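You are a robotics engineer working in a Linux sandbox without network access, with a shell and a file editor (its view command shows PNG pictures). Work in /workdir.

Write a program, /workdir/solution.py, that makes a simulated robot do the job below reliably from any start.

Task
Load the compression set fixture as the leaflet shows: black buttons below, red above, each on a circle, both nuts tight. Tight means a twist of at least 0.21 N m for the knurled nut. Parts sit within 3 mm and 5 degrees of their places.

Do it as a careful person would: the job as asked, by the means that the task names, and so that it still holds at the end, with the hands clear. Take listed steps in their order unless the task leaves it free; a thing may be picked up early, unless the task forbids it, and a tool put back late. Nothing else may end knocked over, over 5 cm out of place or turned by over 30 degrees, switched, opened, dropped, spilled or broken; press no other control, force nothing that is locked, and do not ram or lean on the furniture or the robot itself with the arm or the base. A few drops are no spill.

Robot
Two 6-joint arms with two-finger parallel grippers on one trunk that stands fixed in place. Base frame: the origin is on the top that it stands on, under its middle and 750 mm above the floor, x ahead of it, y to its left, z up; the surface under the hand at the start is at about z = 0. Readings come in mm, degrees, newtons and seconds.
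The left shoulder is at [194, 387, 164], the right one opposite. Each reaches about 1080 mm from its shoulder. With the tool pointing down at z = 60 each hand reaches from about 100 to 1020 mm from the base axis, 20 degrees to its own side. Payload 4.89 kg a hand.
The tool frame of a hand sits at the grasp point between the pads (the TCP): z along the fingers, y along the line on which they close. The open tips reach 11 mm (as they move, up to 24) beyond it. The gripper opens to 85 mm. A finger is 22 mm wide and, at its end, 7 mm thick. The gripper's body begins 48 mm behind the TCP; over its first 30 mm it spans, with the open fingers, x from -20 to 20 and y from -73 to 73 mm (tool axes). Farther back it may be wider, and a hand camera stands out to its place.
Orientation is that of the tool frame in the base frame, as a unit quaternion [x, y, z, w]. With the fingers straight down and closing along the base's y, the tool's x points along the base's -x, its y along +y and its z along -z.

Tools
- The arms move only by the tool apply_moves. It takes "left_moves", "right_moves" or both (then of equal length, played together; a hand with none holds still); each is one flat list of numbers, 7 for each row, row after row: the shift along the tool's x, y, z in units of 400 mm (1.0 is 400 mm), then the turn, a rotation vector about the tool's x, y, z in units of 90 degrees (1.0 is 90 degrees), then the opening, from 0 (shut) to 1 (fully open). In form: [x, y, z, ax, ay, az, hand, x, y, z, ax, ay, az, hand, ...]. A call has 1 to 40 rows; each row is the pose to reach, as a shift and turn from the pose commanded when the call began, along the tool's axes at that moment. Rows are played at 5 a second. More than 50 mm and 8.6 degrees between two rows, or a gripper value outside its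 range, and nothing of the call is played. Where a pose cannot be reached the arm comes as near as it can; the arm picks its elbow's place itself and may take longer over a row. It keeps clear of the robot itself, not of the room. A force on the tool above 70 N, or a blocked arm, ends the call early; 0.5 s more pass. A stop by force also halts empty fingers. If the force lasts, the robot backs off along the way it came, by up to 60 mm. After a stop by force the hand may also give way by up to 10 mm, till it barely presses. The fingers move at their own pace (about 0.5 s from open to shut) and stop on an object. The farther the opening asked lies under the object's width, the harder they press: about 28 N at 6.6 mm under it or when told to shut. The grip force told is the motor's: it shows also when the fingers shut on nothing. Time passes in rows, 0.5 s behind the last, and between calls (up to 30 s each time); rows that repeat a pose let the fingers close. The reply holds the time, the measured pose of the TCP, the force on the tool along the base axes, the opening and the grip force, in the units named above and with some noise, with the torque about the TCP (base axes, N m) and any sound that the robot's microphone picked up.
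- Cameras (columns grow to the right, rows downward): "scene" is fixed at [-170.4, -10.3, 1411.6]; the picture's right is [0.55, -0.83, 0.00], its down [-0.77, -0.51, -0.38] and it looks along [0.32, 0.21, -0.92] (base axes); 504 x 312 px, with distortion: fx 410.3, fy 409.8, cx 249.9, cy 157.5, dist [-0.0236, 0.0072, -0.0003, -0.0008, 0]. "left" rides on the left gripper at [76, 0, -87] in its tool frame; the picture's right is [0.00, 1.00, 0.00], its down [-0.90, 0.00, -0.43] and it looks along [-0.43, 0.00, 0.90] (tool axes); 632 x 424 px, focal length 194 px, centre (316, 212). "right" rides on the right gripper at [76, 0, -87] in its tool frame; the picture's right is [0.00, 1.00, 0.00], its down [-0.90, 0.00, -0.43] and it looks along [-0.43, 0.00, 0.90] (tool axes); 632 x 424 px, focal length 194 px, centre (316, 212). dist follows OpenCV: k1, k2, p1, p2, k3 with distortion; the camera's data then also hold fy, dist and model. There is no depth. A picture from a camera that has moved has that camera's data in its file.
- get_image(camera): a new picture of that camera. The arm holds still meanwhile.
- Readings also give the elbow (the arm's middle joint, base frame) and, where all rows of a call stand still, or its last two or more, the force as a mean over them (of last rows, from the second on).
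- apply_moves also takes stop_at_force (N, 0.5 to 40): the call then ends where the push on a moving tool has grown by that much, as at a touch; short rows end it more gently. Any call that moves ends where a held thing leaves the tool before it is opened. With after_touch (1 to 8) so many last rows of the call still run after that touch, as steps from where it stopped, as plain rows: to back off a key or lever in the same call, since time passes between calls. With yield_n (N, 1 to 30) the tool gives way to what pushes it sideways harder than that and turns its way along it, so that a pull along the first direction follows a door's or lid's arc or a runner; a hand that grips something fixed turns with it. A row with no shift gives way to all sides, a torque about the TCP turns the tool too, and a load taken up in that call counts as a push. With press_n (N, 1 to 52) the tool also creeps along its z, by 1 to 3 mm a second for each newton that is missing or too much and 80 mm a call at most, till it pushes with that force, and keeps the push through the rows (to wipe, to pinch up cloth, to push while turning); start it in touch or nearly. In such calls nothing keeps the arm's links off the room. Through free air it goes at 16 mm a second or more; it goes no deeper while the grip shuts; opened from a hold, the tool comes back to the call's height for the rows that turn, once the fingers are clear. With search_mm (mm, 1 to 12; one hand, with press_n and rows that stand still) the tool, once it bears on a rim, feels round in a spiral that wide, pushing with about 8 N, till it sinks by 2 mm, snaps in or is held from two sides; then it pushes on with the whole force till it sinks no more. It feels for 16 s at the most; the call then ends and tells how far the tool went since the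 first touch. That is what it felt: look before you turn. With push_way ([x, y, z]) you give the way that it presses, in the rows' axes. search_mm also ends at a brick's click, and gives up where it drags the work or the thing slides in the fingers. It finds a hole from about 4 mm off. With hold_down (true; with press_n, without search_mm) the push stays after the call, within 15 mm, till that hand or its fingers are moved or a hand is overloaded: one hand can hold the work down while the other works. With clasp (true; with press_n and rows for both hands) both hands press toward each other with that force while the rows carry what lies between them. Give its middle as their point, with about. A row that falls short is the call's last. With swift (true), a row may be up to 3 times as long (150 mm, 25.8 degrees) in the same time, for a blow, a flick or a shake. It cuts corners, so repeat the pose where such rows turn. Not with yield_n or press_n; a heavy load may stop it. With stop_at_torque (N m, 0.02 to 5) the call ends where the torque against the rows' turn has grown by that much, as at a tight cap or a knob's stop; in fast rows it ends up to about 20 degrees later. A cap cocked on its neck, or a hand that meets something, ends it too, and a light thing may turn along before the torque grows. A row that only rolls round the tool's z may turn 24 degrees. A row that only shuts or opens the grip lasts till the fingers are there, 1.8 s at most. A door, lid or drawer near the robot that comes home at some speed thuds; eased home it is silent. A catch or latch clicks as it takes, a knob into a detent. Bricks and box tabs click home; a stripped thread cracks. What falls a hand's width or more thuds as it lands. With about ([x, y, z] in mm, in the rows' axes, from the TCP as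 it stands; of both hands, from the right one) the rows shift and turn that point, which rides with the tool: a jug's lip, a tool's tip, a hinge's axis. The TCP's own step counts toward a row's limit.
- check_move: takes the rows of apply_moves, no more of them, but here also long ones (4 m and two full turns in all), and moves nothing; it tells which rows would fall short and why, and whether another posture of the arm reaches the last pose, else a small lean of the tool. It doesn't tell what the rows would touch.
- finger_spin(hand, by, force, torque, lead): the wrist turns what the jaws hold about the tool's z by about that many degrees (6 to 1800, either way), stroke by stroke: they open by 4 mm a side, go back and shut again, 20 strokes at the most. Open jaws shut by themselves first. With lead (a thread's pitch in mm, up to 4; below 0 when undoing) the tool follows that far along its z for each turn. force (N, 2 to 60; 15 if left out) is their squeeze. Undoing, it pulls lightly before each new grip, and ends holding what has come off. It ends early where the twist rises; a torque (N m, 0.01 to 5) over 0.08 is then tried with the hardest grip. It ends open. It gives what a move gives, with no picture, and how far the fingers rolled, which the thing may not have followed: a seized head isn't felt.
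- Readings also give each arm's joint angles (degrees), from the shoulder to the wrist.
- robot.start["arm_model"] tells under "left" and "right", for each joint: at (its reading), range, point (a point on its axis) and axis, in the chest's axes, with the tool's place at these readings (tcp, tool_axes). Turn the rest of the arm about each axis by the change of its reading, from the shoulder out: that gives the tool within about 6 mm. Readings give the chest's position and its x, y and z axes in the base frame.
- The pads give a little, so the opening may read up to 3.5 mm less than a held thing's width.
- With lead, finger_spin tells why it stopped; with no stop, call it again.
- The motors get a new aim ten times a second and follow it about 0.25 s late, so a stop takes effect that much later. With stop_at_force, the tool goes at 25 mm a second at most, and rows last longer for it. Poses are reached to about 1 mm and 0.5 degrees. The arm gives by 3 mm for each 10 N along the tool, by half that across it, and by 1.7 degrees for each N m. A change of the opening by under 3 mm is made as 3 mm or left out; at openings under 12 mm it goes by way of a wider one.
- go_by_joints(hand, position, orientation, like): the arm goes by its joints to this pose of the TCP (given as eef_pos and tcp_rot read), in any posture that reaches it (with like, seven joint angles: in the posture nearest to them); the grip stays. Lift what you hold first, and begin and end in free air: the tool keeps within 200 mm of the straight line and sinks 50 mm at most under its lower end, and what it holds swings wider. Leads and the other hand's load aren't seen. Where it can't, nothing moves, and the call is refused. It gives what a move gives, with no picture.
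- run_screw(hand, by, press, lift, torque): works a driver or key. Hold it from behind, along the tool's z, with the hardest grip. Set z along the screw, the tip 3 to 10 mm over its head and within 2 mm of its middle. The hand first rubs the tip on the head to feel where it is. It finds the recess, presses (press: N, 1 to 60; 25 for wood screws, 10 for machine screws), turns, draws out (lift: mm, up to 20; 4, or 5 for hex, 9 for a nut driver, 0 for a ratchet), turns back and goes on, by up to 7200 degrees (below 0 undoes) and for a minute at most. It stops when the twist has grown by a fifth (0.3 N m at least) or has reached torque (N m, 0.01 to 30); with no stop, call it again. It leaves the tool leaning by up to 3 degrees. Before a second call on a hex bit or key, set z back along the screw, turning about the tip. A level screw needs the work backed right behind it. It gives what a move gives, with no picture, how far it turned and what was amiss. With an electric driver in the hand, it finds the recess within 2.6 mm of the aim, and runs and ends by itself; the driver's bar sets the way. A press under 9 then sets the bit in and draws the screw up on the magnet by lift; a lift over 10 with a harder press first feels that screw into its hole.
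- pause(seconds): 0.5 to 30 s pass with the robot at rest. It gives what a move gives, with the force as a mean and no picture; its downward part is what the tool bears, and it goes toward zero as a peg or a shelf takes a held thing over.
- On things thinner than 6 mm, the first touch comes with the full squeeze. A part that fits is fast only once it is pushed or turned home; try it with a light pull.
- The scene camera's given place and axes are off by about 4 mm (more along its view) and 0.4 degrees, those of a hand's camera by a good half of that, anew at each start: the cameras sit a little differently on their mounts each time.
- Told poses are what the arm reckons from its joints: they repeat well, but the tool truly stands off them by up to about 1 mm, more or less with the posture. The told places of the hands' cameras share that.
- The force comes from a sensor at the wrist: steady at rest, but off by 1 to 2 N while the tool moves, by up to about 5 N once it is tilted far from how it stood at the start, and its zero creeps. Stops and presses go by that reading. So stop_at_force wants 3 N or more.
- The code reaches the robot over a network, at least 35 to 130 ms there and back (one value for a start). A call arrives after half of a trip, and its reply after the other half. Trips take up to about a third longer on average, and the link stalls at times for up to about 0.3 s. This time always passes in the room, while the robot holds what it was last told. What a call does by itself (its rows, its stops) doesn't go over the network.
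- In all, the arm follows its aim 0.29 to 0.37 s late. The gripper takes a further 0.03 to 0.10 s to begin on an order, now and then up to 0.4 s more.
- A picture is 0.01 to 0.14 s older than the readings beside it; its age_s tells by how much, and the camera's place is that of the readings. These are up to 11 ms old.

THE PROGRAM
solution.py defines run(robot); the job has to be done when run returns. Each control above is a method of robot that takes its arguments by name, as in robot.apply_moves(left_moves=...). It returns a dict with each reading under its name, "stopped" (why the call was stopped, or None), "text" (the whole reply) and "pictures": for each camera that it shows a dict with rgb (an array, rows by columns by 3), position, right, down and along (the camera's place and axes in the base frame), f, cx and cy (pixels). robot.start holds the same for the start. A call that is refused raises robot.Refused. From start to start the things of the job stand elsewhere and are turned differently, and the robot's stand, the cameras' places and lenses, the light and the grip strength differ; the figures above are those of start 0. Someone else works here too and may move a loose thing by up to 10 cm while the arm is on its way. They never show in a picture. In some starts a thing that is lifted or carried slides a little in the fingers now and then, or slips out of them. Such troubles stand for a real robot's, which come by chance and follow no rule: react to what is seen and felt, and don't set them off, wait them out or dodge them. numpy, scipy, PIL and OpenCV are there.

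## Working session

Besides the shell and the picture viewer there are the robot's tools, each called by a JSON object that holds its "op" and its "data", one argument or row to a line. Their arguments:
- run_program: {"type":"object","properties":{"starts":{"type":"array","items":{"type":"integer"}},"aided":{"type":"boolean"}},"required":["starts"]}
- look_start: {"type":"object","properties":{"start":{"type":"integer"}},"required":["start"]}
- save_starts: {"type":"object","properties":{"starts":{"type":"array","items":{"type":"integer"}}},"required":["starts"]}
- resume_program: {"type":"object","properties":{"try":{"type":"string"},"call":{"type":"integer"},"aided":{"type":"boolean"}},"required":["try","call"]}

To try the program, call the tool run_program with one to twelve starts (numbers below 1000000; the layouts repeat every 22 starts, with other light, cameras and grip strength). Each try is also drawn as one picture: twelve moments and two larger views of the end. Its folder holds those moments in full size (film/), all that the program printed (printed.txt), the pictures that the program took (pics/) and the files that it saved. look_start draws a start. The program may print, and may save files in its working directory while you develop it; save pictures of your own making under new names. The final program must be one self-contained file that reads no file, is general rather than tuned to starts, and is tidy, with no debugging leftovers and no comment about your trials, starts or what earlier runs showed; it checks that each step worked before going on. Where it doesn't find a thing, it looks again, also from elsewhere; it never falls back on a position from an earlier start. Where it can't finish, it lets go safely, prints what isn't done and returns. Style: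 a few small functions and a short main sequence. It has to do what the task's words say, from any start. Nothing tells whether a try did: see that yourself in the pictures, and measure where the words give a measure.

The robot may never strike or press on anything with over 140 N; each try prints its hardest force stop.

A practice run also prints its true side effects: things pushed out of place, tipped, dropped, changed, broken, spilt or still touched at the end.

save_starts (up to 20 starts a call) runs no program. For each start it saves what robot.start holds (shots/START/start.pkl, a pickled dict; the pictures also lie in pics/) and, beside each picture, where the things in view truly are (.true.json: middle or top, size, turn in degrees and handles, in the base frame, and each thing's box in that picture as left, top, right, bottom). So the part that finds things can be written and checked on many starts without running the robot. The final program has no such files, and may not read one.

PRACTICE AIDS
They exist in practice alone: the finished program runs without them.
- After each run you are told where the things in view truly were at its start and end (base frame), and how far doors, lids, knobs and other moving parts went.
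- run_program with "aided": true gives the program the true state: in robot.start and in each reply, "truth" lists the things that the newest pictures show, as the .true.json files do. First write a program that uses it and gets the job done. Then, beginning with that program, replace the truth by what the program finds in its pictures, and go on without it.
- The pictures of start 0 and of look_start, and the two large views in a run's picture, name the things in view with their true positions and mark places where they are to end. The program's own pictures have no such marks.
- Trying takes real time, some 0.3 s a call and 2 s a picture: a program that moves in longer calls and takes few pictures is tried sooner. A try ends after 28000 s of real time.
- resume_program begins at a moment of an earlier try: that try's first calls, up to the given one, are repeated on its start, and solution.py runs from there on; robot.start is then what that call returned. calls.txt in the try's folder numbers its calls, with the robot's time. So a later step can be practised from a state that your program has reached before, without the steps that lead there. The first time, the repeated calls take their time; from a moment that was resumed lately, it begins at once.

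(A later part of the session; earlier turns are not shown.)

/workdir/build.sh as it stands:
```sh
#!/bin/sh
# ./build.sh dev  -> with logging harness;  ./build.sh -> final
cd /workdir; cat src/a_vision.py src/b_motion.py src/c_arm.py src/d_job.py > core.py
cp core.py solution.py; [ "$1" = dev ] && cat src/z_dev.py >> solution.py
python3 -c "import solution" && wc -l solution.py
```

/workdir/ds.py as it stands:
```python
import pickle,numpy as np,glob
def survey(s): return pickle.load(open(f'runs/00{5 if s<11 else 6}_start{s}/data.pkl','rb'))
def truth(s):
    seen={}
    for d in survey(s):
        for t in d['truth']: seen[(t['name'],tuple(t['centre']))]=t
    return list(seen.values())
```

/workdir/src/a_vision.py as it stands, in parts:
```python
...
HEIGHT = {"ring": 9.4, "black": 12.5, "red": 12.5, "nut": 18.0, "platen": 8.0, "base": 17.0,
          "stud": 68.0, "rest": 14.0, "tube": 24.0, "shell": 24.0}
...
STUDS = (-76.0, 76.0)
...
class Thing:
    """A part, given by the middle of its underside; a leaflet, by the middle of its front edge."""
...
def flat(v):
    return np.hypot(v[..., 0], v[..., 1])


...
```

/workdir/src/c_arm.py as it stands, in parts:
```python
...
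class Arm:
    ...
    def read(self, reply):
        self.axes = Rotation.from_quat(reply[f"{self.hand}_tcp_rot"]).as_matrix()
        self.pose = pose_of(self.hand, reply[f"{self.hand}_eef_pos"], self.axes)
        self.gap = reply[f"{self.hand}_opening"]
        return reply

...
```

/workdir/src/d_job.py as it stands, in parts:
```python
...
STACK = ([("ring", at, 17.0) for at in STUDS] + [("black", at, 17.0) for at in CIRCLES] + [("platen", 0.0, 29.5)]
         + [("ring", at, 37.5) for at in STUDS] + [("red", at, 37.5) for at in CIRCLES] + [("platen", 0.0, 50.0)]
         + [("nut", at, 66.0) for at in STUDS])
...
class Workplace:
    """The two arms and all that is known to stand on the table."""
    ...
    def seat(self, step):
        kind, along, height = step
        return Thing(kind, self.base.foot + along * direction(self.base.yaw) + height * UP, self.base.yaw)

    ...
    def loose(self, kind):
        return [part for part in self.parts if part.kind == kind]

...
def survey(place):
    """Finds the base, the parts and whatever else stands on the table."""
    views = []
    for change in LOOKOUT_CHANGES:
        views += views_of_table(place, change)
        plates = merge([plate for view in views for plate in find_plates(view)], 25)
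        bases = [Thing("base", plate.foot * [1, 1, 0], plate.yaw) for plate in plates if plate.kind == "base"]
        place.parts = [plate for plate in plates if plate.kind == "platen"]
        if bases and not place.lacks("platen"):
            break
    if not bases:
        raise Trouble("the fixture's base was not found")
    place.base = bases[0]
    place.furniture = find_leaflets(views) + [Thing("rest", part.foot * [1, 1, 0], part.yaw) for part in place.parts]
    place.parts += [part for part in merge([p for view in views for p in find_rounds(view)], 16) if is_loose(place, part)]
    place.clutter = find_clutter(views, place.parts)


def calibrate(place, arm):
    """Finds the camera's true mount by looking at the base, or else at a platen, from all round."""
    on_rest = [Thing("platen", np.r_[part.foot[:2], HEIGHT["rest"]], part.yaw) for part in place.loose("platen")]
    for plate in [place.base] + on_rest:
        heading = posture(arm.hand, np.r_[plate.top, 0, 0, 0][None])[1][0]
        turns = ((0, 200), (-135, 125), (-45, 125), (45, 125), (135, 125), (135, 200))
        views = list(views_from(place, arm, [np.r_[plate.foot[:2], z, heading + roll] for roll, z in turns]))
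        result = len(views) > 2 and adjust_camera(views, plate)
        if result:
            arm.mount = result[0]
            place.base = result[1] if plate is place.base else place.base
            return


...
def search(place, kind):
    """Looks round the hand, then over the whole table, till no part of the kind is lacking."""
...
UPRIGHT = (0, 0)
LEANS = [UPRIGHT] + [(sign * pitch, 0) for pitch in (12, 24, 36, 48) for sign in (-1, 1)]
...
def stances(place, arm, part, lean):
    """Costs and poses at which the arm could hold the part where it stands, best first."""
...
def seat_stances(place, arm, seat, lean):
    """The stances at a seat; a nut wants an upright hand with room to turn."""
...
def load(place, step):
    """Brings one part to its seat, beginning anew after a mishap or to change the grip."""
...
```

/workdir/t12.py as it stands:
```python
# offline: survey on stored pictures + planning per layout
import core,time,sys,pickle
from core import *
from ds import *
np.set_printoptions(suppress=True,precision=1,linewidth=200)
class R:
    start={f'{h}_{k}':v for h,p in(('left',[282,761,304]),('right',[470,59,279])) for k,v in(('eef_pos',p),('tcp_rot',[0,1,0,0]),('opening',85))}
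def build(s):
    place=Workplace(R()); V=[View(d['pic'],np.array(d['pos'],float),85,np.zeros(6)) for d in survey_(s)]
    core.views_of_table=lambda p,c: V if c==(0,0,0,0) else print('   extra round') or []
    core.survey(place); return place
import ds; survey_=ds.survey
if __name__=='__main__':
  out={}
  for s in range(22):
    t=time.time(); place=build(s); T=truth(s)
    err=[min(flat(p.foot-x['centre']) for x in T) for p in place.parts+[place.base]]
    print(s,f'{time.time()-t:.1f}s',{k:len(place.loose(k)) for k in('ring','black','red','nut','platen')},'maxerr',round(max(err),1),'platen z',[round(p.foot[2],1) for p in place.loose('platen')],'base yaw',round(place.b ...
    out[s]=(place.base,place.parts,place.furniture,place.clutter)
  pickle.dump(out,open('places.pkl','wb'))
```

```bash
cd /workdir && python3 - <<'E'
from t12 import *
for s in (0,4,17,18,1):
    place=build(s); T=truth(s)
    for p in place.parts+[place.base]:
        e=min(flat(p.foot-x['centre']) for x in T)
        if e>7: print(s,p,e)
    for t in T:
        if t['name'] in('spacer ring','knurled nut') and min(flat(p.foot-t['centre']) for p in place.parts)>8: print(s,'missed',t)
d=survey_(0)[0]; print(d['pos'],d['pic']['position'],d['rot'])
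E
```

```text
0 Thing(kind='shell', foot=array([ 239.4, -195.3,    0. ]), yaw=0.0, score=np.float64(0.7947895037234749)) 66.35108036477489
0 Thing(kind='shell', foot=array([ 239.4, -262.6,    0. ]), yaw=0.0, score=np.float64(0.6590817585255515)) 133.56162009841233
0 Thing(kind='tube', foot=array([ 308.2, -195.1,    0. ]), yaw=0.0, score=np.float64(0.5104534638288181)) 66.1262705017055
0 Thing(kind='tube', foot=array([ 308.3, -262.1,    0. ]), yaw=0.0, score=np.float64(0.47570203562855407)) 133.12466771039357
4 Thing(kind='shell', foot=array([ 235.4, -168.3,    0. ]), yaw=0.0, score=np.float64(1.0085014288964635)) 139.33897394014187
4 Thing(kind='shell', foot=array([ 237.7, -100. ,    0. ]), yaw=0.0, score=np.float64(0.8808777708816335)) 71.02273868119052
4 Thing(kind='shell', foot=array([235.5, -34.7,   0. ]), yaw=0.0, score=np.float64(1.1258277820626479)) 7.249743001874128
4 Thing(kind='tube', foot=array([ 306.5, -168.4,    0. ]), yaw=0.0, score=np.float64(0.5214149449588237)) 122.83227772065094
4 Thing(kind='tube', foot=array([306.6, -98.8,   0. ]), yaw=0.0, score=np.float64(0.683471115879906)) 69.8972075589164
4 Thing(kind='ring', foot=array([ 315.6, -117. ,    0. ]), yaw=0.0, score=np.float64(0.0700667822559455)) 88.20062576531059
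17 Thing(kind='shell', foot=array([236.5, -99.1,   0. ]), yaw=0.0, score=np.float64(1.0130597810475188)) 70.19094523779003
17 Thing(kind='shell', foot=array([ 236.7, -167.3,    0. ]), yaw=0.0, score=np.float64(0.8264138458400812)) 138.29385615001914
17 Thing(kind='tube', foot=array([ 306., -168.,    0.]), yaw=0.0, score=np.float64(0.3500266241726056)) 137.55756265316825
17 Thing(kind='tube', foot=array([305.7, -99.6,   0. ]), yaw=0.0, score=np.float64(0.5217492384274366)) 70.756751967538
17 missed {'name': 'spacer ring', 'centre': [83.0, 90.0, 5.0], 'size': [24.0, 24.0, 9.0], 'yaw': -136.0, 'tilt': 0, 'foot_top_z': [0.0, 9.0]}
18 Thing(kind='shell', foot=array([241.1, -96.2,   0. ]), yaw=0.0, score=np.float64(1.3199370358438467)) 67.20213363165298
18 Thing(kind='shell', foot=array([ 241.1, -163.8,    0. ]), yaw=0.0, score=np.float64(0.9778095544479146)) 134.83156082748886
18 Thing(kind='tube', foot=array([ 310.8, -163.7,    0. ]), yaw=0.0, score=np.float64(0.5091675287366003)) 131.43476079250783
18 Thing(kind='tube', foot=array([310.6, -96.3,   0. ]), yaw=0.0, score=np.float64(0.6993066146166034)) 67.32766111164257
1 Thing(kind='shell', foot=array([241.1, -96.3,   0. ]), yaw=0.0, score=np.float64(0.8809220956360482)) 67.28492701457871
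1 Thing(kind='shell', foot=array([ 241. , -164.4,    0. ]), yaw=0.0, score=np.float64(0.8340437053594391)) 135.3667177601366
1 Thing(kind='ring', foot=array([456.2, 406.5,   0. ]), yaw=0.0, score=np.float64(0.6661053581284777)) 10.513070912123858
1 Thing(kind='tube', foot=array([ 310.3, -164. ,    0. ]), yaw=0.0, score=np.float64(0.3435579961394333)) 131.90567077028274
1 Thing(kind='tube', foot=array([310.2, -95.8,   0. ]), yaw=0.0, score=np.float64(0.4267284851743319)) 66.79081936114248
1 missed {'name': 'spacer ring', 'centre': [450.0, 415.0, 5.0], 'size': [24.0, 24.0, 9.0], 'yaw': 100.0, 'tilt': 0, 'foot_top_z': [0.0, 9.0]}
1 missed {'name': 'knurled nut', 'centre': [434.0, 515.0, 9.0], 'size': [32.0, 32.0, 18.0], 'yaw': -151.0, 'tilt': 0, 'foot_top_z': [0.0, 18.0]}
[340.3, 450.7, 219.2] [264.9 449.9 305.2] [0.0, 1.0, 0.0, 0.0]
```

```bash
cd /workdir && python3 - <<'E'
s=open('src/d_job.py').read()
s=s.replace('''        place.parts = [plate for plate in plates if plate.kind == "platen"]
''','''        place.parts = [Thing("platen", np.r_[plate.foot[:2], HEIGHT["rest"]], plate.yaw)
                       for plate in plates if plate.kind == "platen"]
''')
s=s.replace('''    on_rest = [Thing("platen", np.r_[part.foot[:2], HEIGHT["rest"]], part.yaw) for part in place.loose("platen")]
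    for plate in [place.base] + on_rest:''','''    for plate in [place.base] + place.loose("platen"):''')
open('src/d_job.py','w').write(s)
E
./build.sh dev && python3 t12.py | cut -c1-80 >/dev/null; cat > t13.py <<'E'
# offline planning table per layout
from t12 import *
PL=pickle.load(open('places.pkl','rb'))
for s in map(int,sys.argv[1:] or range(22)):
    place=Workplace(R()); place.base,place.parts,place.furniture,place.clutter=PL[s]
    for a in place.arms: a.parked=False
    out=[];t=time.time()
    for step in STACK:
        best=[]
        for arm in place.arms:
            onward={lean:seat_stances(place,arm,place.seat(step),lean) for lean in LEANS}
            for part in place.loose(step[0]):
                for lean in LEANS:
                    w=stances(place,arm,part,lean)
                    if w: best.append((w[0][0]+(onward[lean][0][0] if onward[lean] else 40),arm.hand[0],lean[0],bool(onward[lean]),part))
        if not best: out.append(step[0]+':NONE')
        else:
            b=min(best,key=lambda x:x[0]); place.parts.remove(b[4]); out.append(f"{b[1]}{b[2] or ''}{'' if b[3] else 'RELAY'}:{b[0]:.0f}")
        place.loaded.append(step)
    sp=[[ (a.hand[0],round(w[0][0])) for a in place.arms for w in [seat_stances(place,a,place.seat(('nut',at,58)),UPRIGHT)] if w] for at in STUDS]
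    print(s,' '.join(out),sp,f'{time.time()-t:.0f}s')
E
python3 t13.py
```

```text
1114 solution.py
0 l:1 r:1 r:0 r:1 r:2 l:1 l:0 r:1 r:0 r:1 r:1 r-12:5 l:0 r:1 [[('l', 0), ('r', 0)], [('l', 1), ('r', 0)]] 10s
1 r:5 r:1 r:6 r:3 r:2 l24:13 r:5 r-12:5 r:5 r:2 r:1 l24:11 r:15 nut:NONE [[('r', 13)], [('l', 4), ('r', 0)]] 10s
2 r:1 l:0 r:0 r:0 r:1 l:1 r:1 l:1 r:0 r:1 r:2 l:1 r:0 r:4 [[('l', 1), ('r', 0)], [('l', 0), ('r', 0)]] 11s
3 r:1 r:1 r:1 r:3 r:9 l:3 r:1 r:1 r:1 l:1 r:10 l:2 r:2 l36RELAY:48 [[('l', 1), ('r', 1)], [('l', 0), ('r', 0)]] 11s
4 r:1 r:1 r:1 r:1 r-12:9 l:7 r:1 l:1 r:1 r:3 r-12:5 l12:7 l:1 r:0 [[('l', 1), ('r', 1)], [('l', 0), ('r', 0)]] 12s
5 l:1 l:1 r:0 r:1 r:2 l:1 l:2 r:4 r:1 r:1 r:2 l:3 l:0 l:0 [[('l', 0), ('r', 2)], [('l', 0), ('r', 0)]] 11s
6 r:1 l:1 r:1 r:1 l:0 l:1 r:1 l:1 r:1 r:1 r:2 l:2 r:1 l:0 [[('l', 15), ('r', 1)], [('l', 0), ('r', 0)]] 11s
7 l:1 r:2 l:0 r:1 r:2 l:4 l:0 r:2 l:0 r:1 r-12:11 l:5 l:0 r:1 [[('l', 0)], [('l', 23), ('r', 1)]] 10s
8 r:1 r:1 r:0 r:1 r:3 r:2 r:1 r:3 r:0 r:1 r-12:5 r-24:18 r:0 l:0 [[('l', 1), ('r', 0)], [('l', 1), ('r', 1)]] 11s
9 l:1 r:1 r:0 r:0 l:1 l:1 l:1 r:1 r:0 r:1 r:1 r-12:5 l:0 r:4 [[('l', 0), ('r', 0)], [('l', 0), ('r', 0)]] 10s
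10 l:0 r:1 r:0 r:0 r:1 l:1 r:1 r:1 r:0 r:1 r:3 l:2 l:0 l:2 [[('l', 0), ('r', 0)], [('l', 1), ('r', 0)]] 10s
11 r:1 l:1 r:1 r:1 r:2 l:5 r:1 r-12:6 r:1 r:0 r:0 l:4 r:1 r:1 [[('l', 16), ('r', 1)], [('l', 0), ('r', 0)]] 10s
12 l:1 l:2 r:1 r:1 r:3 l:2 r:1 r:2 l:1 r:1 r:5 l12:6 r:0 r:1 [[('l', 0), ('r', 0)], [('l', 1), ('r', 1)]] 10s
13 r:1 r:3 r:1 r:1 r:3 l:5 r:1 l12:5 r:1 r:1 r:1 l:4 l:0 l:4 [[('l', 0), ('r', 0)], [('l', 4)]] 11s
14 r:1 r:1 r:0 r:0 r:3 l:3 l:2 r:3 r:0 r:0 r:1 l:1 r:0 l:1 [[('l', 0), ('r', 0)], [('l', 1), ('r', 1)]] 11s
15 l:1 r:1 r:0 r:0 r:2 l:1 l:1 r:1 r:0 r:0 r:4 l:2 l:0 l:1 [[('l', 0), ('r', 0)], [('l', 2), ('r', 0)]] 11s
16 r:1 l:1 r:0 r:0 r:1 l:1 r:4 r:5 r:0 r:0 r:1 l:3 r:0 l:0 [[('l', 1), ('r', 0)], [('l', 0), ('r', 0)]] 11s
17 r:1 r:2 r:0 r:0 r:1 l:2 l:1 ring:NONE r:0 r:0 r:1 l:2 l:0 rRELAY:45 [[('l', 0), ('r', 0)], [('l', 1)]] 10s
18 r:1 r:4 r:0 r:1 r:1 l:3 r-12:8 ring:NONE r:0 r:0 r:1 l:4 r:0 r:3 [[('l', 0), ('r', 0)], [('l', 1), ('r', 1)]] 10s
19 r:1 r:1 r:0 r:1 r-12:8 l:4 l:2 r-12:10 r:0 r:0 r:1 l:4 r:0 l:1 [[('l', 0), ('r', 0)], [('l', 1), ('r', 1)]] 11s
20 r:1 r:1 r:1 r:1 r:1 l:3 r:5 r:8 r:1 r:1 l:1 l:5 l:1 r:8 [[('l', 1), ('r', 1)], [('l', 0), ('r', 0)]] 11s
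21 r:1 l:0 r:0 r:1 r:3 l:1 r:1 r:1 r:0 r:0 r:0 l:1 r:0 r:6 [[('l', 1), ('r', 0)], [('l', 0), ('r', 0)]] 8s
```

{"op": "run_program", "data": {
  "starts": [0,1],
  "aided": true
}}

```text
start 0: the program ran to its end; ended at 1061 s after 464 calls; force stops 0; side effects: none; picture: runs/012_start0/film.png
truly, at the start (base frame, mm): fixture base middle [290.0, 245.0, 34.0], turned -90.0 degrees; set button middle [137.0, 277.0, 6.0], turned 77.0 degrees; set button middle [466.0, -18.0, 6.0], turned -141.0 degrees; set button middle [158.0, -69.0, 6.0], turned 26.0 degrees; spacer ring middle [408.0, -5.0, 5.0], turned -12.0 degrees; spacer ring middle [523.0, -45.0, 5.0], turned -114.0 degrees; platen middle [303.0, 462.0, 18.0], turned -73.0 degrees; set button middle [384.0, 296.0, 6.0], turned 155.0 degrees; set button middle [129.0, 147.0, 6.0], turned 118.0 degrees; set button middle [319.0, 43.0, 6.0], turned 23.0 degrees; spacer ring middle [189.0, 167.0, 5.0], turned 136.0 degrees; spacer ring middle [373.0, 41.0, 5.0], turned -45.0 degrees; platen middle [395.0, 490.0, 18.0], turned -73.0 degrees; knurled nut middle [193.0, 304.0, 9.0], turned -124.0 degrees; knurled nut middle [402.0, 239.0, 9.0], turned 7.0 degrees; leaflet middle [599.0, 259.0, 133.0], turned -94.0 degrees
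truly, at the end (base frame, mm): fixture base middle [289.0, 245.0, 34.0], turned -90.0 degrees; platen middle [289.0, 245.0, 33.0], turned -90.0 degrees; platen middle [290.0, 245.0, 54.0], turned -90.0 degrees; knurled nut middle [289.0, 321.0, 67.0], turned 170.0 degrees; knurled nut middle [289.0, 169.0, 66.0], turned 111.0 degrees; guide pin middle [415.0, -326.0, 50.0], turned -90.0 degrees; core pin middle [415.0, -378.0, 26.0], turned -90.0 degrees; leaflet middle [599.0, -460.0, 133.0], turned -90.0 degrees; rubber charge middle [380.0, -240.0, 6.0], turned -85.0 degrees; core pin middle [415.0, -430.0, 26.0], turned -90.0 degrees; inner tube middle [310.0, -265.0, 12.0], turned -90.0 degrees; pin block middle [415.0, -430.0, 10.0], turned -90.0 degrees; inner tube middle [310.0, -197.0, 12.0], turned -90.0 degrees; rubber charge middle [380.0, -152.0, 6.0], turned -94.0 degrees; core pin middle [415.0, -482.0, 26.0], turned -90.0 degrees; guide pin middle [415.0, -534.0, 50.0], turned -90.0 degrees
loaded 14 sim 1061s calls 464 pics 99 real 1524s

start 1: the program ran to its end; ended at 677 s after 1912 calls; force stops 0; side effects: none; picture: runs/012_start1/film.png
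truly, at the start (base frame, mm): fixture base middle [211.0, 367.0, 34.0], turned -71.0 degrees; set button middle [216.0, 87.0, 6.0], turned -178.0 degrees; set button middle [556.0, 132.0, 6.0], turned -134.0 degrees; set button middle [335.0, 73.0, 6.0], turned 136.0 degrees; spacer ring middle [456.0, 346.0, 5.0], turned -46.0 degrees; spacer ring middle [450.0, 415.0, 5.0], turned 100.0 degrees; platen middle [214.0, 606.0, 18.0], turned -86.0 degrees; set button middle [331.0, 374.0, 6.0], turned 153.0 degrees; set button middle [114.0, 220.0, 6.0], turned 178.0 degrees; set button middle [401.0, 116.0, 6.0], turned 115.0 degrees; spacer ring middle [223.0, 219.0, 5.0], turned 27.0 degrees; spacer ring middle [384.0, 177.0, 5.0], turned -74.0 degrees; platen middle [310.0, 613.0, 18.0], turned -86.0 degrees; knurled nut middle [399.0, 403.0, 9.0], turned -88.0 degrees; knurled nut middle [434.0, 515.0, 9.0], turned -151.0 degrees; rubber charge middle [380.0, -52.0, 6.0], turned -94.0 degrees
truly, at the end (base frame, mm): fixture base middle [211.0, 367.0, 34.0], turned -71.0 degrees; spacer ring middle [187.0, 439.0, 42.0], turned 93.0 degrees; spacer ring middle [235.0, 295.0, 42.0], turned 164.0 degrees; platen middle [214.0, 606.0, 18.0], turned -86.0 degrees; set button middle [198.0, 405.0, 44.0], turned -143.0 degrees; set button middle [114.0, 220.0, 6.0], turned 178.0 degrees; set button middle [401.0, 116.0, 6.0], turned 115.0 degrees; spacer ring middle [236.0, 295.0, 22.0], turned 62.0 degrees; platen middle [211.0, 368.0, 33.0], turned 109.0 degrees; knurled nut middle [399.0, 403.0, 9.0], turned -88.0 degrees; knurled nut middle [434.0, 515.0, 9.0], turned -151.0 degrees; guide pin middle [415.0, -226.0, 50.0], turned -90.0 degrees; leaflet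 middle [599.0, -360.0, 133.0], turned -90.0 degrees; core pin middle [415.0, -278.0, 26.0], turned -90.0 degrees; core pin middle [415.0, -330.0, 26.0], turned -90.0 degrees; guide pin middle [415.0, -434.0, 50.0], turned -90.0 degrees
Not finished, with 8 of 14 parts on the fixture: there is no free spot for a red.
loaded 8 sim 677s calls 1912 pics 74 real 945s
```

View /workdir/runs/012_start0/film.png

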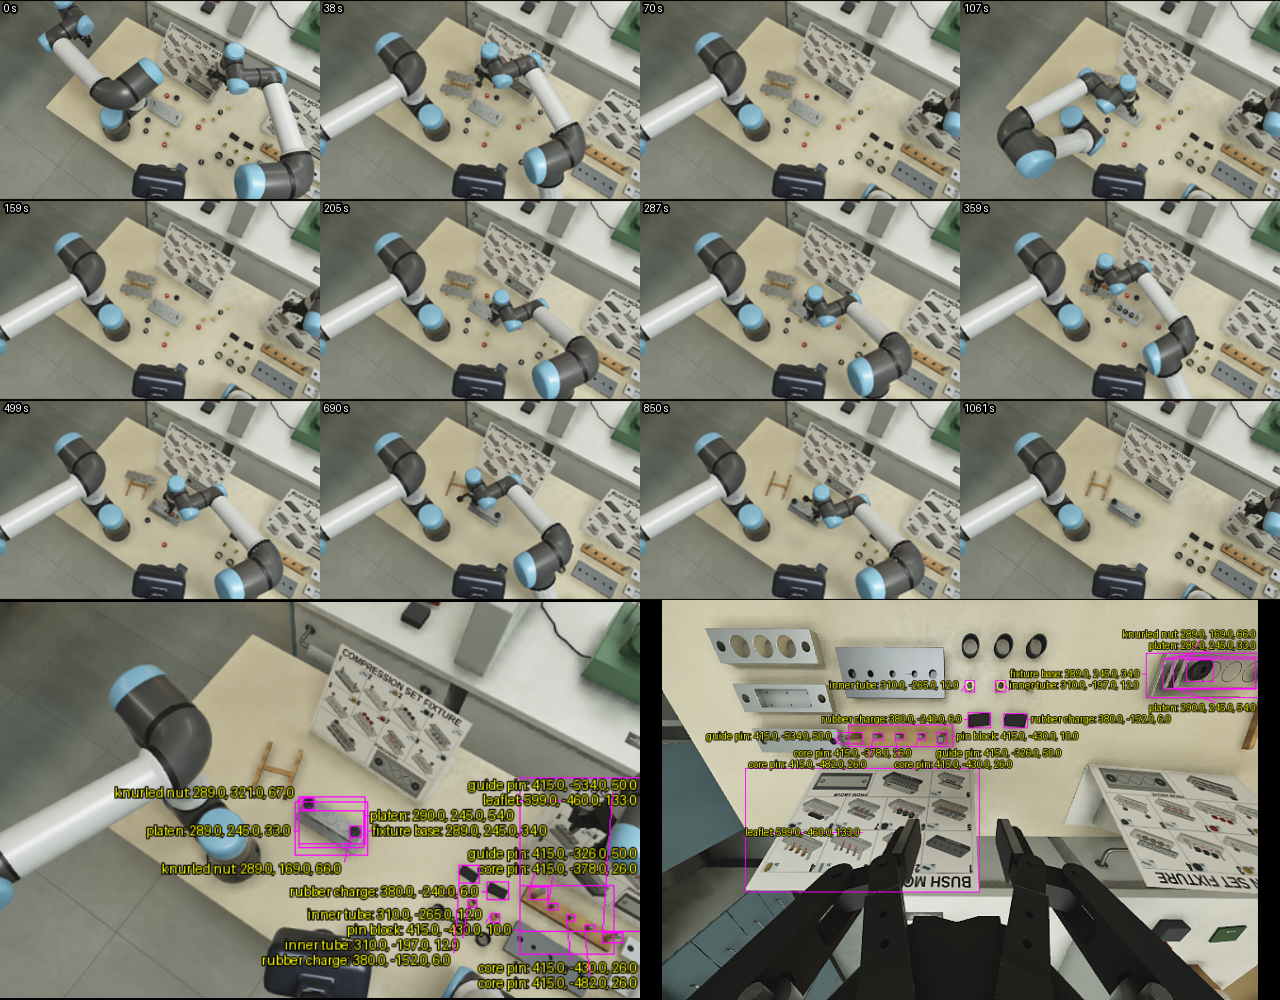

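```bash
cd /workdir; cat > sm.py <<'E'
import sys,re,glob
# one line per event of note
for d in sorted(glob.glob(f'runs/{sys.argv[1]}*'),key=lambda d:int(d.split('start')[1])):
    L=open(d+'/log.txt').read().split('\n'); cur=''; ev=[]; pk=[]; sp=[]; n=0
    for i,l in enumerate(L):
        s=l.strip()
        if s.startswith('> load'): cur=s[8:].replace('.00','')
        if s.startswith('!! TROUBLE'): ev.append(f'   {cur} L{i+1} {s[11:]}')
        elif any(k in s for k in('> search','REFUSED','passed its limit','blocked','sound','Traceback','left the tool','fell short','Error')): ev.append(f'   {cur} L{i+1} {s[:24]}..{s[-80:] if len(s)>60 else s[24:]}')
        if s.startswith('> put'): n=0; onstud='on_stud' in s; kind=s.split()[3][0]
        if "'stop_at_force': 6" in s: n+=1
        if s.startswith('< put') and n: pk.append(f'{kind}{n}')
        m=re.search(r'fingers rolled: (\S+)',s)
        if m and s[0]=='#': sp.append(m[1][:-2]+('T' if 'torque asked' in s else '?' if 'stopped' in s else ''))
    print('==',d[5:],'pushes',*pk,'| spins',*sp,'| checks failed',sum(' check ' in l for l in L), '| lost fixture',sum('see_fixture' in l and 'False' in l for l in L))
    last=None;c=0
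    for e in ev[:25]: print(e)
E
python3 sm.py 012; grep -n -A200 "> load  (nut,-76" runs/012_start0/log.txt | cut -c1-260 | grep -v "check\|pic\|hover" | head -110
```

```text
== 012_start0 pushes r1 r1 p1 r1 r1 p1 n2 n2 | spins 1050 1040 1030 901T 0T 8T | checks failed 0 | lost fixture 15
   (ring,-76,17) L62 > search  ring..
   (ring,76,17) L149 #139 t228 r9  [276.9, 30..15.6 0.1 heard: thud stopped in row 6 (right hand): the held thing left the tool
   (ring,76,17) L150 a ring did not stay in the hand
   (platen,0,29.50) L302 a platen is not where it was
== 012_start1 pushes r1 r1 p1 r1 r1 | spins | checks failed 1552 | lost fixture 8
   (ring,-76,17) L120 the seat of a ring cannot be reached
   (black,-40,17) L243 a black found nothing to rest on
   (black,40,17) L365 a black did not stay in the hand
   (platen,0,29.50) L425 a platen is not where it was
   (platen,0,29.50) L432 > search  platen..
   (ring,-76,37.50) L550 the seat of a ring cannot be reached
   (red,-40,37.50) L672 a red found nothing to rest on
   (red,-40,37.50) L1567 there is no free spot for a red
   (red,-40,37.50) L2462 there is no free spot for a red
596:> load  (nut,-76.00,66.00)
597-  > fetch  (nut,-76.00,66.00)
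599-      #375 t622 r8  [401.5, 239.5, 104.6] [75.  -0.2  0.1] F [0.1, -0.1, -0.3] T [0.04, 0.0, 0.01] w 42.8 0.0
601-    > look_closely  right nut[401.89 239.62   0.  ]y0.0
603-    < look_closely nut[402.   240.07   0.  ]y0.0
605-    #377 t624 r4  [401.8, 239.9, 51.0] [75.1  0.1 -0.2] F [0.1, 0.1, -0.3] T [-0.01, 0.0, 0.01] w 42.8 0.1
606-    #378 t626 r8 {'stop_at_force': 8} [402.3, 240.1, 25.0] [75.1  0.1 -0.2] F [0.0, 0.2, -0.6] T [-0.01, -0.02, 0.02] w 42.8 0.0
607-    #379 t628 r4  [402.3, 240.1, 25.3] [75.1  0.5  0.1] F [0.1, -0.3, 0.2] T [0.03, 0.0, 0.0] w 31.6 27.4
608-    #380 t630 r4  [402.0, 238.8, 104.5] [74.6 -0.2  0.3] F [0.1, -0.1, -1.5] T [0.04, 0.02, -0.02] w 31.6 27.7
609-  < fetch (right,(0.00,0.00))
610-  > deliver  (nut,-76.00,66.00) right (0.00,0.00)
612-      #382 t633 r8  [290.7, 170.2, 171.3] [75.5  0.5 -0.2] F [0.1, 0.2, -1.5] T [-0.01, 0.02, 0.0] w 31.6 27.4
615-    > see_fixture   -> False
616-    #385 t637 r16  [245.8, 257.2, 167.7] [165.4   0.    0.1] F [0.1, -0.4, -1.5] T [0.07, 0.01, 0.01] w 31.2 26.5
618-    > see_fixture   -> base[290.   245.83   0.  ]y90.4
620-      #388 t642 r16  [291.5, 170.6, 170.8] [75.7  0.2  0.3] F [0.0, 0.4, -1.4] T [-0.02, 0.02, 0.0] w 31.2 26.4
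622-    > put right nut[290.47 169.83  66.  ]y90.4 [290.54 169.92  91.3   75.36   0.5    0.1 ]
623-      #389 t643 r4  [290.4, 169.8, 104.9] [75.1  0.5 -0.1] F [0.2, 0.1, -1.2] T [0.01, 0.03, 0.01] w 31.2 26.0
624-      #390 t647 r20 {'stop_at_force': 6} [290.3, 170.2, 90.9] [75.1  0.5 -0.1] F [-0.4, 0.1, -0.5] T [0.0, 0.0, 0.01] w 31.2 26.5 stopped in row 17 (right hand): force; the commanded pose now lies on the row's line, as far along as the tool got
625-      #391 t649 r6 {'stop_at_force': 6} [290.3, 170.2, 90.9] [75.2  0.6  0. ] F [0.0, 0.5, -0.2] T [0.03, 0.04, 0.04] w 30.8 26.4 stopped in row 5 (right hand): force; the commanded pose now lies on the row's line, as far along as the tool got
626-      > takes_thread right
627-        #392 t654 r20 {'press_n': 4} [290.8, 168.1, 90.6] [-44.8   0.2  -0.1] F [1.2, -7.4, 3.4] T [-0.14, -0.08, 0.03] w 30.8 26.0
628-        #393 t656 r10 {'stop_at_force': 9} [290.7, 168.1, 90.6] [-44.9   0.3   0. ] F [2.4, -2.7, -0.5] T [0.01, -0.02, 0.03] w 30.8 25.6 stopped in row 8 (right hand): force; the commanded pose now lies on the row's line, as far along as the tool got
629-      < takes_thread True
630-      #394 t658 r4  [290.4, 170.1, 90.4] [-44.9   0.3   0. ] F [0.0, -0.1, -0.5] T [0.04, 0.0, 0.0] w 42.0 0.0
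631-      #395 t659 r4  [290.9, 166.9, 171.4] [-44.9   0.7   0.1] F [0.1, 0.2, -0.8] T [-0.02, 0.02, 0.0] w 42.0 0.0
632-    < put None
634-    > see_fixture   -> base[289.84 245.73   0.  ]y90.3
635-  < deliver None
636-< load None
637-> load  (nut,76.00,66.00)
638-  > fetch  (nut,76.00,66.00)
640-      #398 t664 r14  [239.9, 249.4, 144.7] [51.4  0.4 -0.1] F [0.0, 0.0, -0.6] T [0.02, -0.01, 0.0] w 42.0 0.0
641-      #399 t667 r14  [193.5, 303.3, 104.8] [119.9   0.   -0.2] F [0.1, -0.3, -0.1] T [0.06, -0.01, 0.01] w 42.0 0.0
643-    > look_closely  right nut[193.5  304.21   0.  ]y0.0
645-    < look_closely nut[193.   303.98   0.  ]y0.0
647-    #401 t669 r4  [193.1, 304.6, 51.2] [119.9  -0.4  -0. ] F [0.1, -0.1, -0.3] T [0.04, 0.01, 0.01] w 42.0 0.0
648-    #402 t672 r8 {'stop_at_force': 8} [192.8, 304.4, 24.8] [119.9   0.1  -0.1] F [0.3, 0.3, -0.3] T [-0.02, 0.03, 0.0] w 42.0 0.0
649-    #403 t673 r4  [192.8, 304.3, 25.0] [119.9   0.1  -0.1] F [0.2, -0.1, -0.3] T [0.02, 0.04, 0.01] w 31.6 27.9
650-    #404 t675 r4  [193.0, 303.7, 104.8] [119.9   0.1  -0.1] F [0.1, 0.3, -1.7] T [-0.03, 0.0, -0.02] w 31.6 27.3
651-  < fetch (right,(0.00,0.00))
652-  > deliver  (nut,76.00,66.00) right (0.00,0.00)
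654-      #406 t678 r9  [289.3, 323.3, 170.6] [91.   0.1  0.1] F [0.1, 0.0, -1.3] T [0.02, 0.02, -0.01] w 31.6 27.8
657-    > see_fixture   -> base[290.05 245.9    0.  ]y90.3
659-    > put right nut[289.59 321.9   66.  ]y90.3 [289.57 322.27  91.    90.34   0.1   -0.06]
660-      #408 t680 r4  [289.7, 321.6, 105.1] [90.1  0.2  0. ] F [-0.2, 0.4, -1.2] T [-0.02, -0.03, 0.01] w 31.6 27.4
661-      #409 t683 r21 {'stop_at_force': 6} [289.8, 322.1, 92.3] [90.1  0.1  0.1] F [0.3, 0.0, -0.5] T [0.01, 0.03, 0.02] w 31.6 27.4 stopped in row 15 (right hand): force; the commanded pose now lies on the row's line, as far along as the tool got
662-      #410 t685 r8 {'stop_at_force': 6} [289.8, 322.1, 92.3] [90.1  0.1  0.1] F [0.1, 0.4, 0.0] T [0.0, 0.0, 0.01] w 31.6 27.2 stopped in row 6 (right hand): force; the commanded pose now lies on the row's line, as far along as the tool got
663-      > takes_thread right
664-        #411 t690 r20 {'press_n': 4} [290.3, 320.5, 91.6] [-29.5  -0.4   0.1] F [1.7, -6.1, 4.7] T [-0.22, 0.03, 0.05] w 31.6 26.9
665-        #412 t692 r10 {'stop_at_force': 9} [290.3, 320.5, 91.6] [-29.7  -0.6   0. ] F [0.4, 0.0, -1.0] T [0.01, 0.02, 0.03] w 31.6 27.4 stopped in row 9 (right hand): force; the commanded pose now lies on the row's line, as far along as the tool got
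666-      < takes_thread True
667-      #413 t694 r4  [290.3, 320.5, 91.5] [-29.7  -0.6   0. ] F [-0.3, 0.3, -0.5] T [-0.02, -0.04, 0.03] w 42.8 0.0
668-      #414 t696 r4  [290.1, 320.4, 170.8] [-29.5   0.1  -0.1] F [0.1, 0.0, -0.8] T [0.02, 0.02, -0.01] w 42.8 0.1
669-    < put None
671-    > see_fixture   -> False
672-    #417 t700 r16  [312.3, 285.3, 168.8] [60.3  0.1  0.2] F [0.2, 0.4, -0.8] T [-0.02, 0.05, -0.01] w 42.8 0.1
674-    > see_fixture   -> base[289.76 245.57   0.  ]y90.5
675-  < deliver None
676-< load None
677-> spin  (nut,76.00,66.00)
679-    #420 t702 r5  [289.6, 321.3, 170.3] [60.3 -0.4 -0.1] F [-0.1, -0.3, -0.5] T [0.07, -0.04, -0.01] w 42.8 0.0
682-  #422 t704 r4  [288.7, 321.0, 120.7] [60.8  0.1  0.1] F [0.0, 0.1, -0.6] T [0.01, -0.01, 0.0] w 42.8 0.0
683-  #423 t707 r8 {'stop_at_force': 8} [289.6, 321.9, 94.4] [60.3  0.3 -0.2] F [-0.1, -0.1, -0.5] T [0.02, -0.03, 0.01] w 42.8 0.1
684-  [('stopped', None), ('time', 772.6), ('fingers rolled', 1050.0), ('strokes', 7)]
685-  #424 t773 finger_spin {'hand': 'right', 'by': 1700, 'lead': 1.5, 'torque': 0.3} [289.7, 320.5, 89.5] [-89.4   0.2  -0.9] F [-0.4, 0.2, -0.9] T [-0.01, -0.05, 0.01] w 48.0 0.0 fingers rolled: 1050.0 strokes: 7
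686-  #425 t774 r4  [291.0, 320.2, 169.9] [-89.4   0.2  -0.9] F [-0.4, 0.0, -0.3] T [0.02, -0.05, -0.02] w 43.2 0.1
687-< spin (61.62,False)
688-> spin  (nut,-76.00,66.00)
690-    #427 t780 r23  [289.9, 169.5, 171.2] [45.2 -0.1 -0.1] F [-0.4, 0.4, -0.3] T [-0.01, -0.05, 0.0] w 43.2 0.1
693-  #429 t782 r4  [290.1, 169.5, 121.1] [45.6 -0.1 -0.2] F [-0.1, 0.1, -0.4] T [0.01, -0.03, 0.01] w 42.8 0.0
694-  #430 t784 r8 {'stop_at_force': 8} [290.0, 169.9, 94.1] [45.6 -0.1 -0.2] F [0.0, 0.1, -0.3] T [0.01, 0.0, 0.0] w 42.8 0.0
695-  #431 t850 finger_spin {'hand': 'right', 'by': 1700, 'lead': 1.5, 'torque': 0.3} [289.7, 168.9, 89.9] [-94.6  -0.8   0.2] F [-0.6, -0.4, -0.8] T [0.07, -0.09, -0.01] w 47.2 0.0 fingers rolled: 1040.0 strokes: 7
696-  #432 t852 r4  [289.4, 170.1, 169.8] [-94.6  -0.8   0.2] F [0.0, 0.1, -1.0] T [0.02, 0.0, -0.02] w 43.2 0.1
697-< spin (61.67,False)
698-> spin  (nut,76.00,61.62)
700-    #434 t858 r24  [288.9, 321.6, 166.9] [45.2 -0.1  0.1] F [-0.6, -0.2, -0.5] T [0.06, -0.09, 0.0] w 43.2 0.1
703-  #436 t860 r4  [288.9, 321.7, 116.0] [45.6 -0.   0.1] F [-0.3, 0.2, -0.7] T [0.01, -0.05, 0.0] w 43.2 0.1
704-  #437 t862 r8 {'stop_at_force': 8} [289.5, 321.2, 90.6] [45.6 -0.   0.1] F [-0.1, 0.2, -0.6] T [-0.02, -0.02, 0.02] w 43.2 0.1
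705-  #438 t926 finger_spin {'hand': 'right', 'by': 1700, 'lead': 1.5, 'torque': 0.3} [289.4, 320.5, 87.1] [-83.8   0.1  -0.4] F [-0.3, -0.1, -0.5] T [0.04, -0.03, 0.01] w 47.2 0.0 fingers rolled: 1030.0 strokes: 7
706-  #439 t928 r4  [289.8, 320.3, 166.9] [-83.8   0.1  -0.4] F [-0.2, 0.1, -0.8] T [0.02, -0.03, -0.01] w 43.2 0.1
707-< spin (57.33,False)
708-> spin  (nut,-76.00,61.67)
710-    #441 t933 r22  [290.6, 170.0, 166.6] [45.2 -0.1 -0. ] F [-0.7, 0.2, -0.6] T [0.0, -0.1, -0.01] w 43.2 0.0
713-  #443 t935 r4  [290.4, 168.8, 115.8] [45.6 -0.1 -0. ] F [-0.3, -0.4, -0.3] T [0.08, -0.04, 0.02] w 43.2 0.1
714-  #444 t937 r8 {'stop_at_force': 8} [290.0, 169.3, 90.4] [45.6 -0.1 -0. ] F [-0.4, -0.2, -0.4] T [0.07, -0.06, 0.02] w 43.2 0.1
715-  #445 t1010 finger_spin {'hand': 'right', 'by': 1700, 'lead': 1.5, 'torque': 0.3} [289.2, 168.8, 86.6] [95.5  0.3  0.3] F [-0.4, 0.1, -0.5] T [0.0, -0.09, 0.01] w 48.4 0.0 fingers rolled: 901.0 strokes: 8 stopped: the twist at the wrist rose to the torque
716-  #446 t1011 r4  [290.0, 169.5, 166.6] [95.5  0.3  0.3] F [-0.3, 0.4, -0.8] T [-0.04, -0.07, 0.01] w 43.6 0.0
717-< spin (57.91,False)
718-> spin  (nut,76.00,57.33)
720-    #448 t1014 r7  [289.6, 321.3, 162.6] [90.6 -0.1  0.1] F [-0.3, -0.1, -0.8] T [0.04, -0.07, 0.01] w 43.6 0.0
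723-  #450 t1015 r4  [288.6, 321.9, 111.6] [90.1 -0.1  0.2] F [-0.1, 0.2, -0.3] T [0.0, -0.03, 0.03] w 43.6 0.0
724-  #451 t1018 r8 {'stop_at_force': 8} [289.4, 321.4, 85.7] [90.6  0.2 -0.1] F [0.0, 0.4, -0.5] T [-0.04, -0.02, 0.03] w 43.6 0.1
725-  #452 t1030 finger_spin {'hand': 'right', 'by': 1700, 'lead': 1.5, 'torque': 0.3} [289.0, 321.3, 85.9] [90.3  0.3  0. ] F [-0.5, 0.1, -0.5] T [0.01, -0.09, 0.01] w 48.0 0.1 fingers rolled: 0.0 strokes: 2 stopped: the twist at the wrist rose to the torque 
726-  #453 t1032 r4  [289.0, 321.8, 165.9] [90.3  0.3  0. ] F [-0.5, 0.3, -0.6] T [-0.02, -0.07, -0.01] w 42.8 0.0
727-< spin (57.33,True)
728-> spin  (nut,-76.00,57.91)
730-    #455 t1034 r7  [291.0, 169.5, 162.9] [75.4  0.1 -0.3] F [-0.3, 0.4, -0.6] T [-0.04, -0.05, 0.0] w 42.8 0.1
733-  #457 t1036 r4  [289.7, 169.8, 112.8] [75.4 -0.2  0.1] F [-0.2, 0.6, -0.3] T [-0.07, -0.05, 0.02] w 42.8 0.1
734-  #458 t1038 r8 {'stop_at_force': 8} [290.2, 169.0, 86.4] [75.4 -0.2  0.1] F [-0.3, 0.2, -0.2] T [-0.01, -0.06, 0.02] w 42.8 0.0
735-  #459 t1051 finger_spin {'hand': 'right', 'by': 1700, 'lead': 1.5, 'torque': 0.3} [289.6, 169.5, 86.7] [63.8 -0.1  0.2] F [0.0, 0.2, -0.2] T [-0.01, -0.02, 0.02] w 47.5 0.0 fingers rolled: 8.0 strokes: 2 stopped: the twist at the wrist rose to the torque 
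736-  #460 t1053 r4  [289.7, 169.5, 166.5] [63.8 -0.1  0.2] F [-0.5, 0.0, -0.7] T [0.01, -0.1, 0.0] w 43.6 0.1
737-< spin (57.88,True)
738-> stand_back 
739-  #461 t1055 r4  [289.7, 169.5, 166.4] [63.8 -0.1  0.2] F [-0.3, 0.0, -0.5] T [0.01, -0.06, -0.01] w 54.4 0.0
740-  #462 t1056 r3  [289.7, 169.5, 166.4] [63.8 -0.1  0.2] F [-0.5, -0.2, -0.7] T [0.06, -0.08, 0.0] w 54.4 0.1
741-  > park  right
742-    #464 t1061 r19  [439.4, -285.4, 400.9] [ 0.3  0.1 -0.2] F [0.0, 0.6, -0.5] T [-0.05, -0.02, 0.0] w 54.4 0.1
743-  < park None
744-< stand_back None
```

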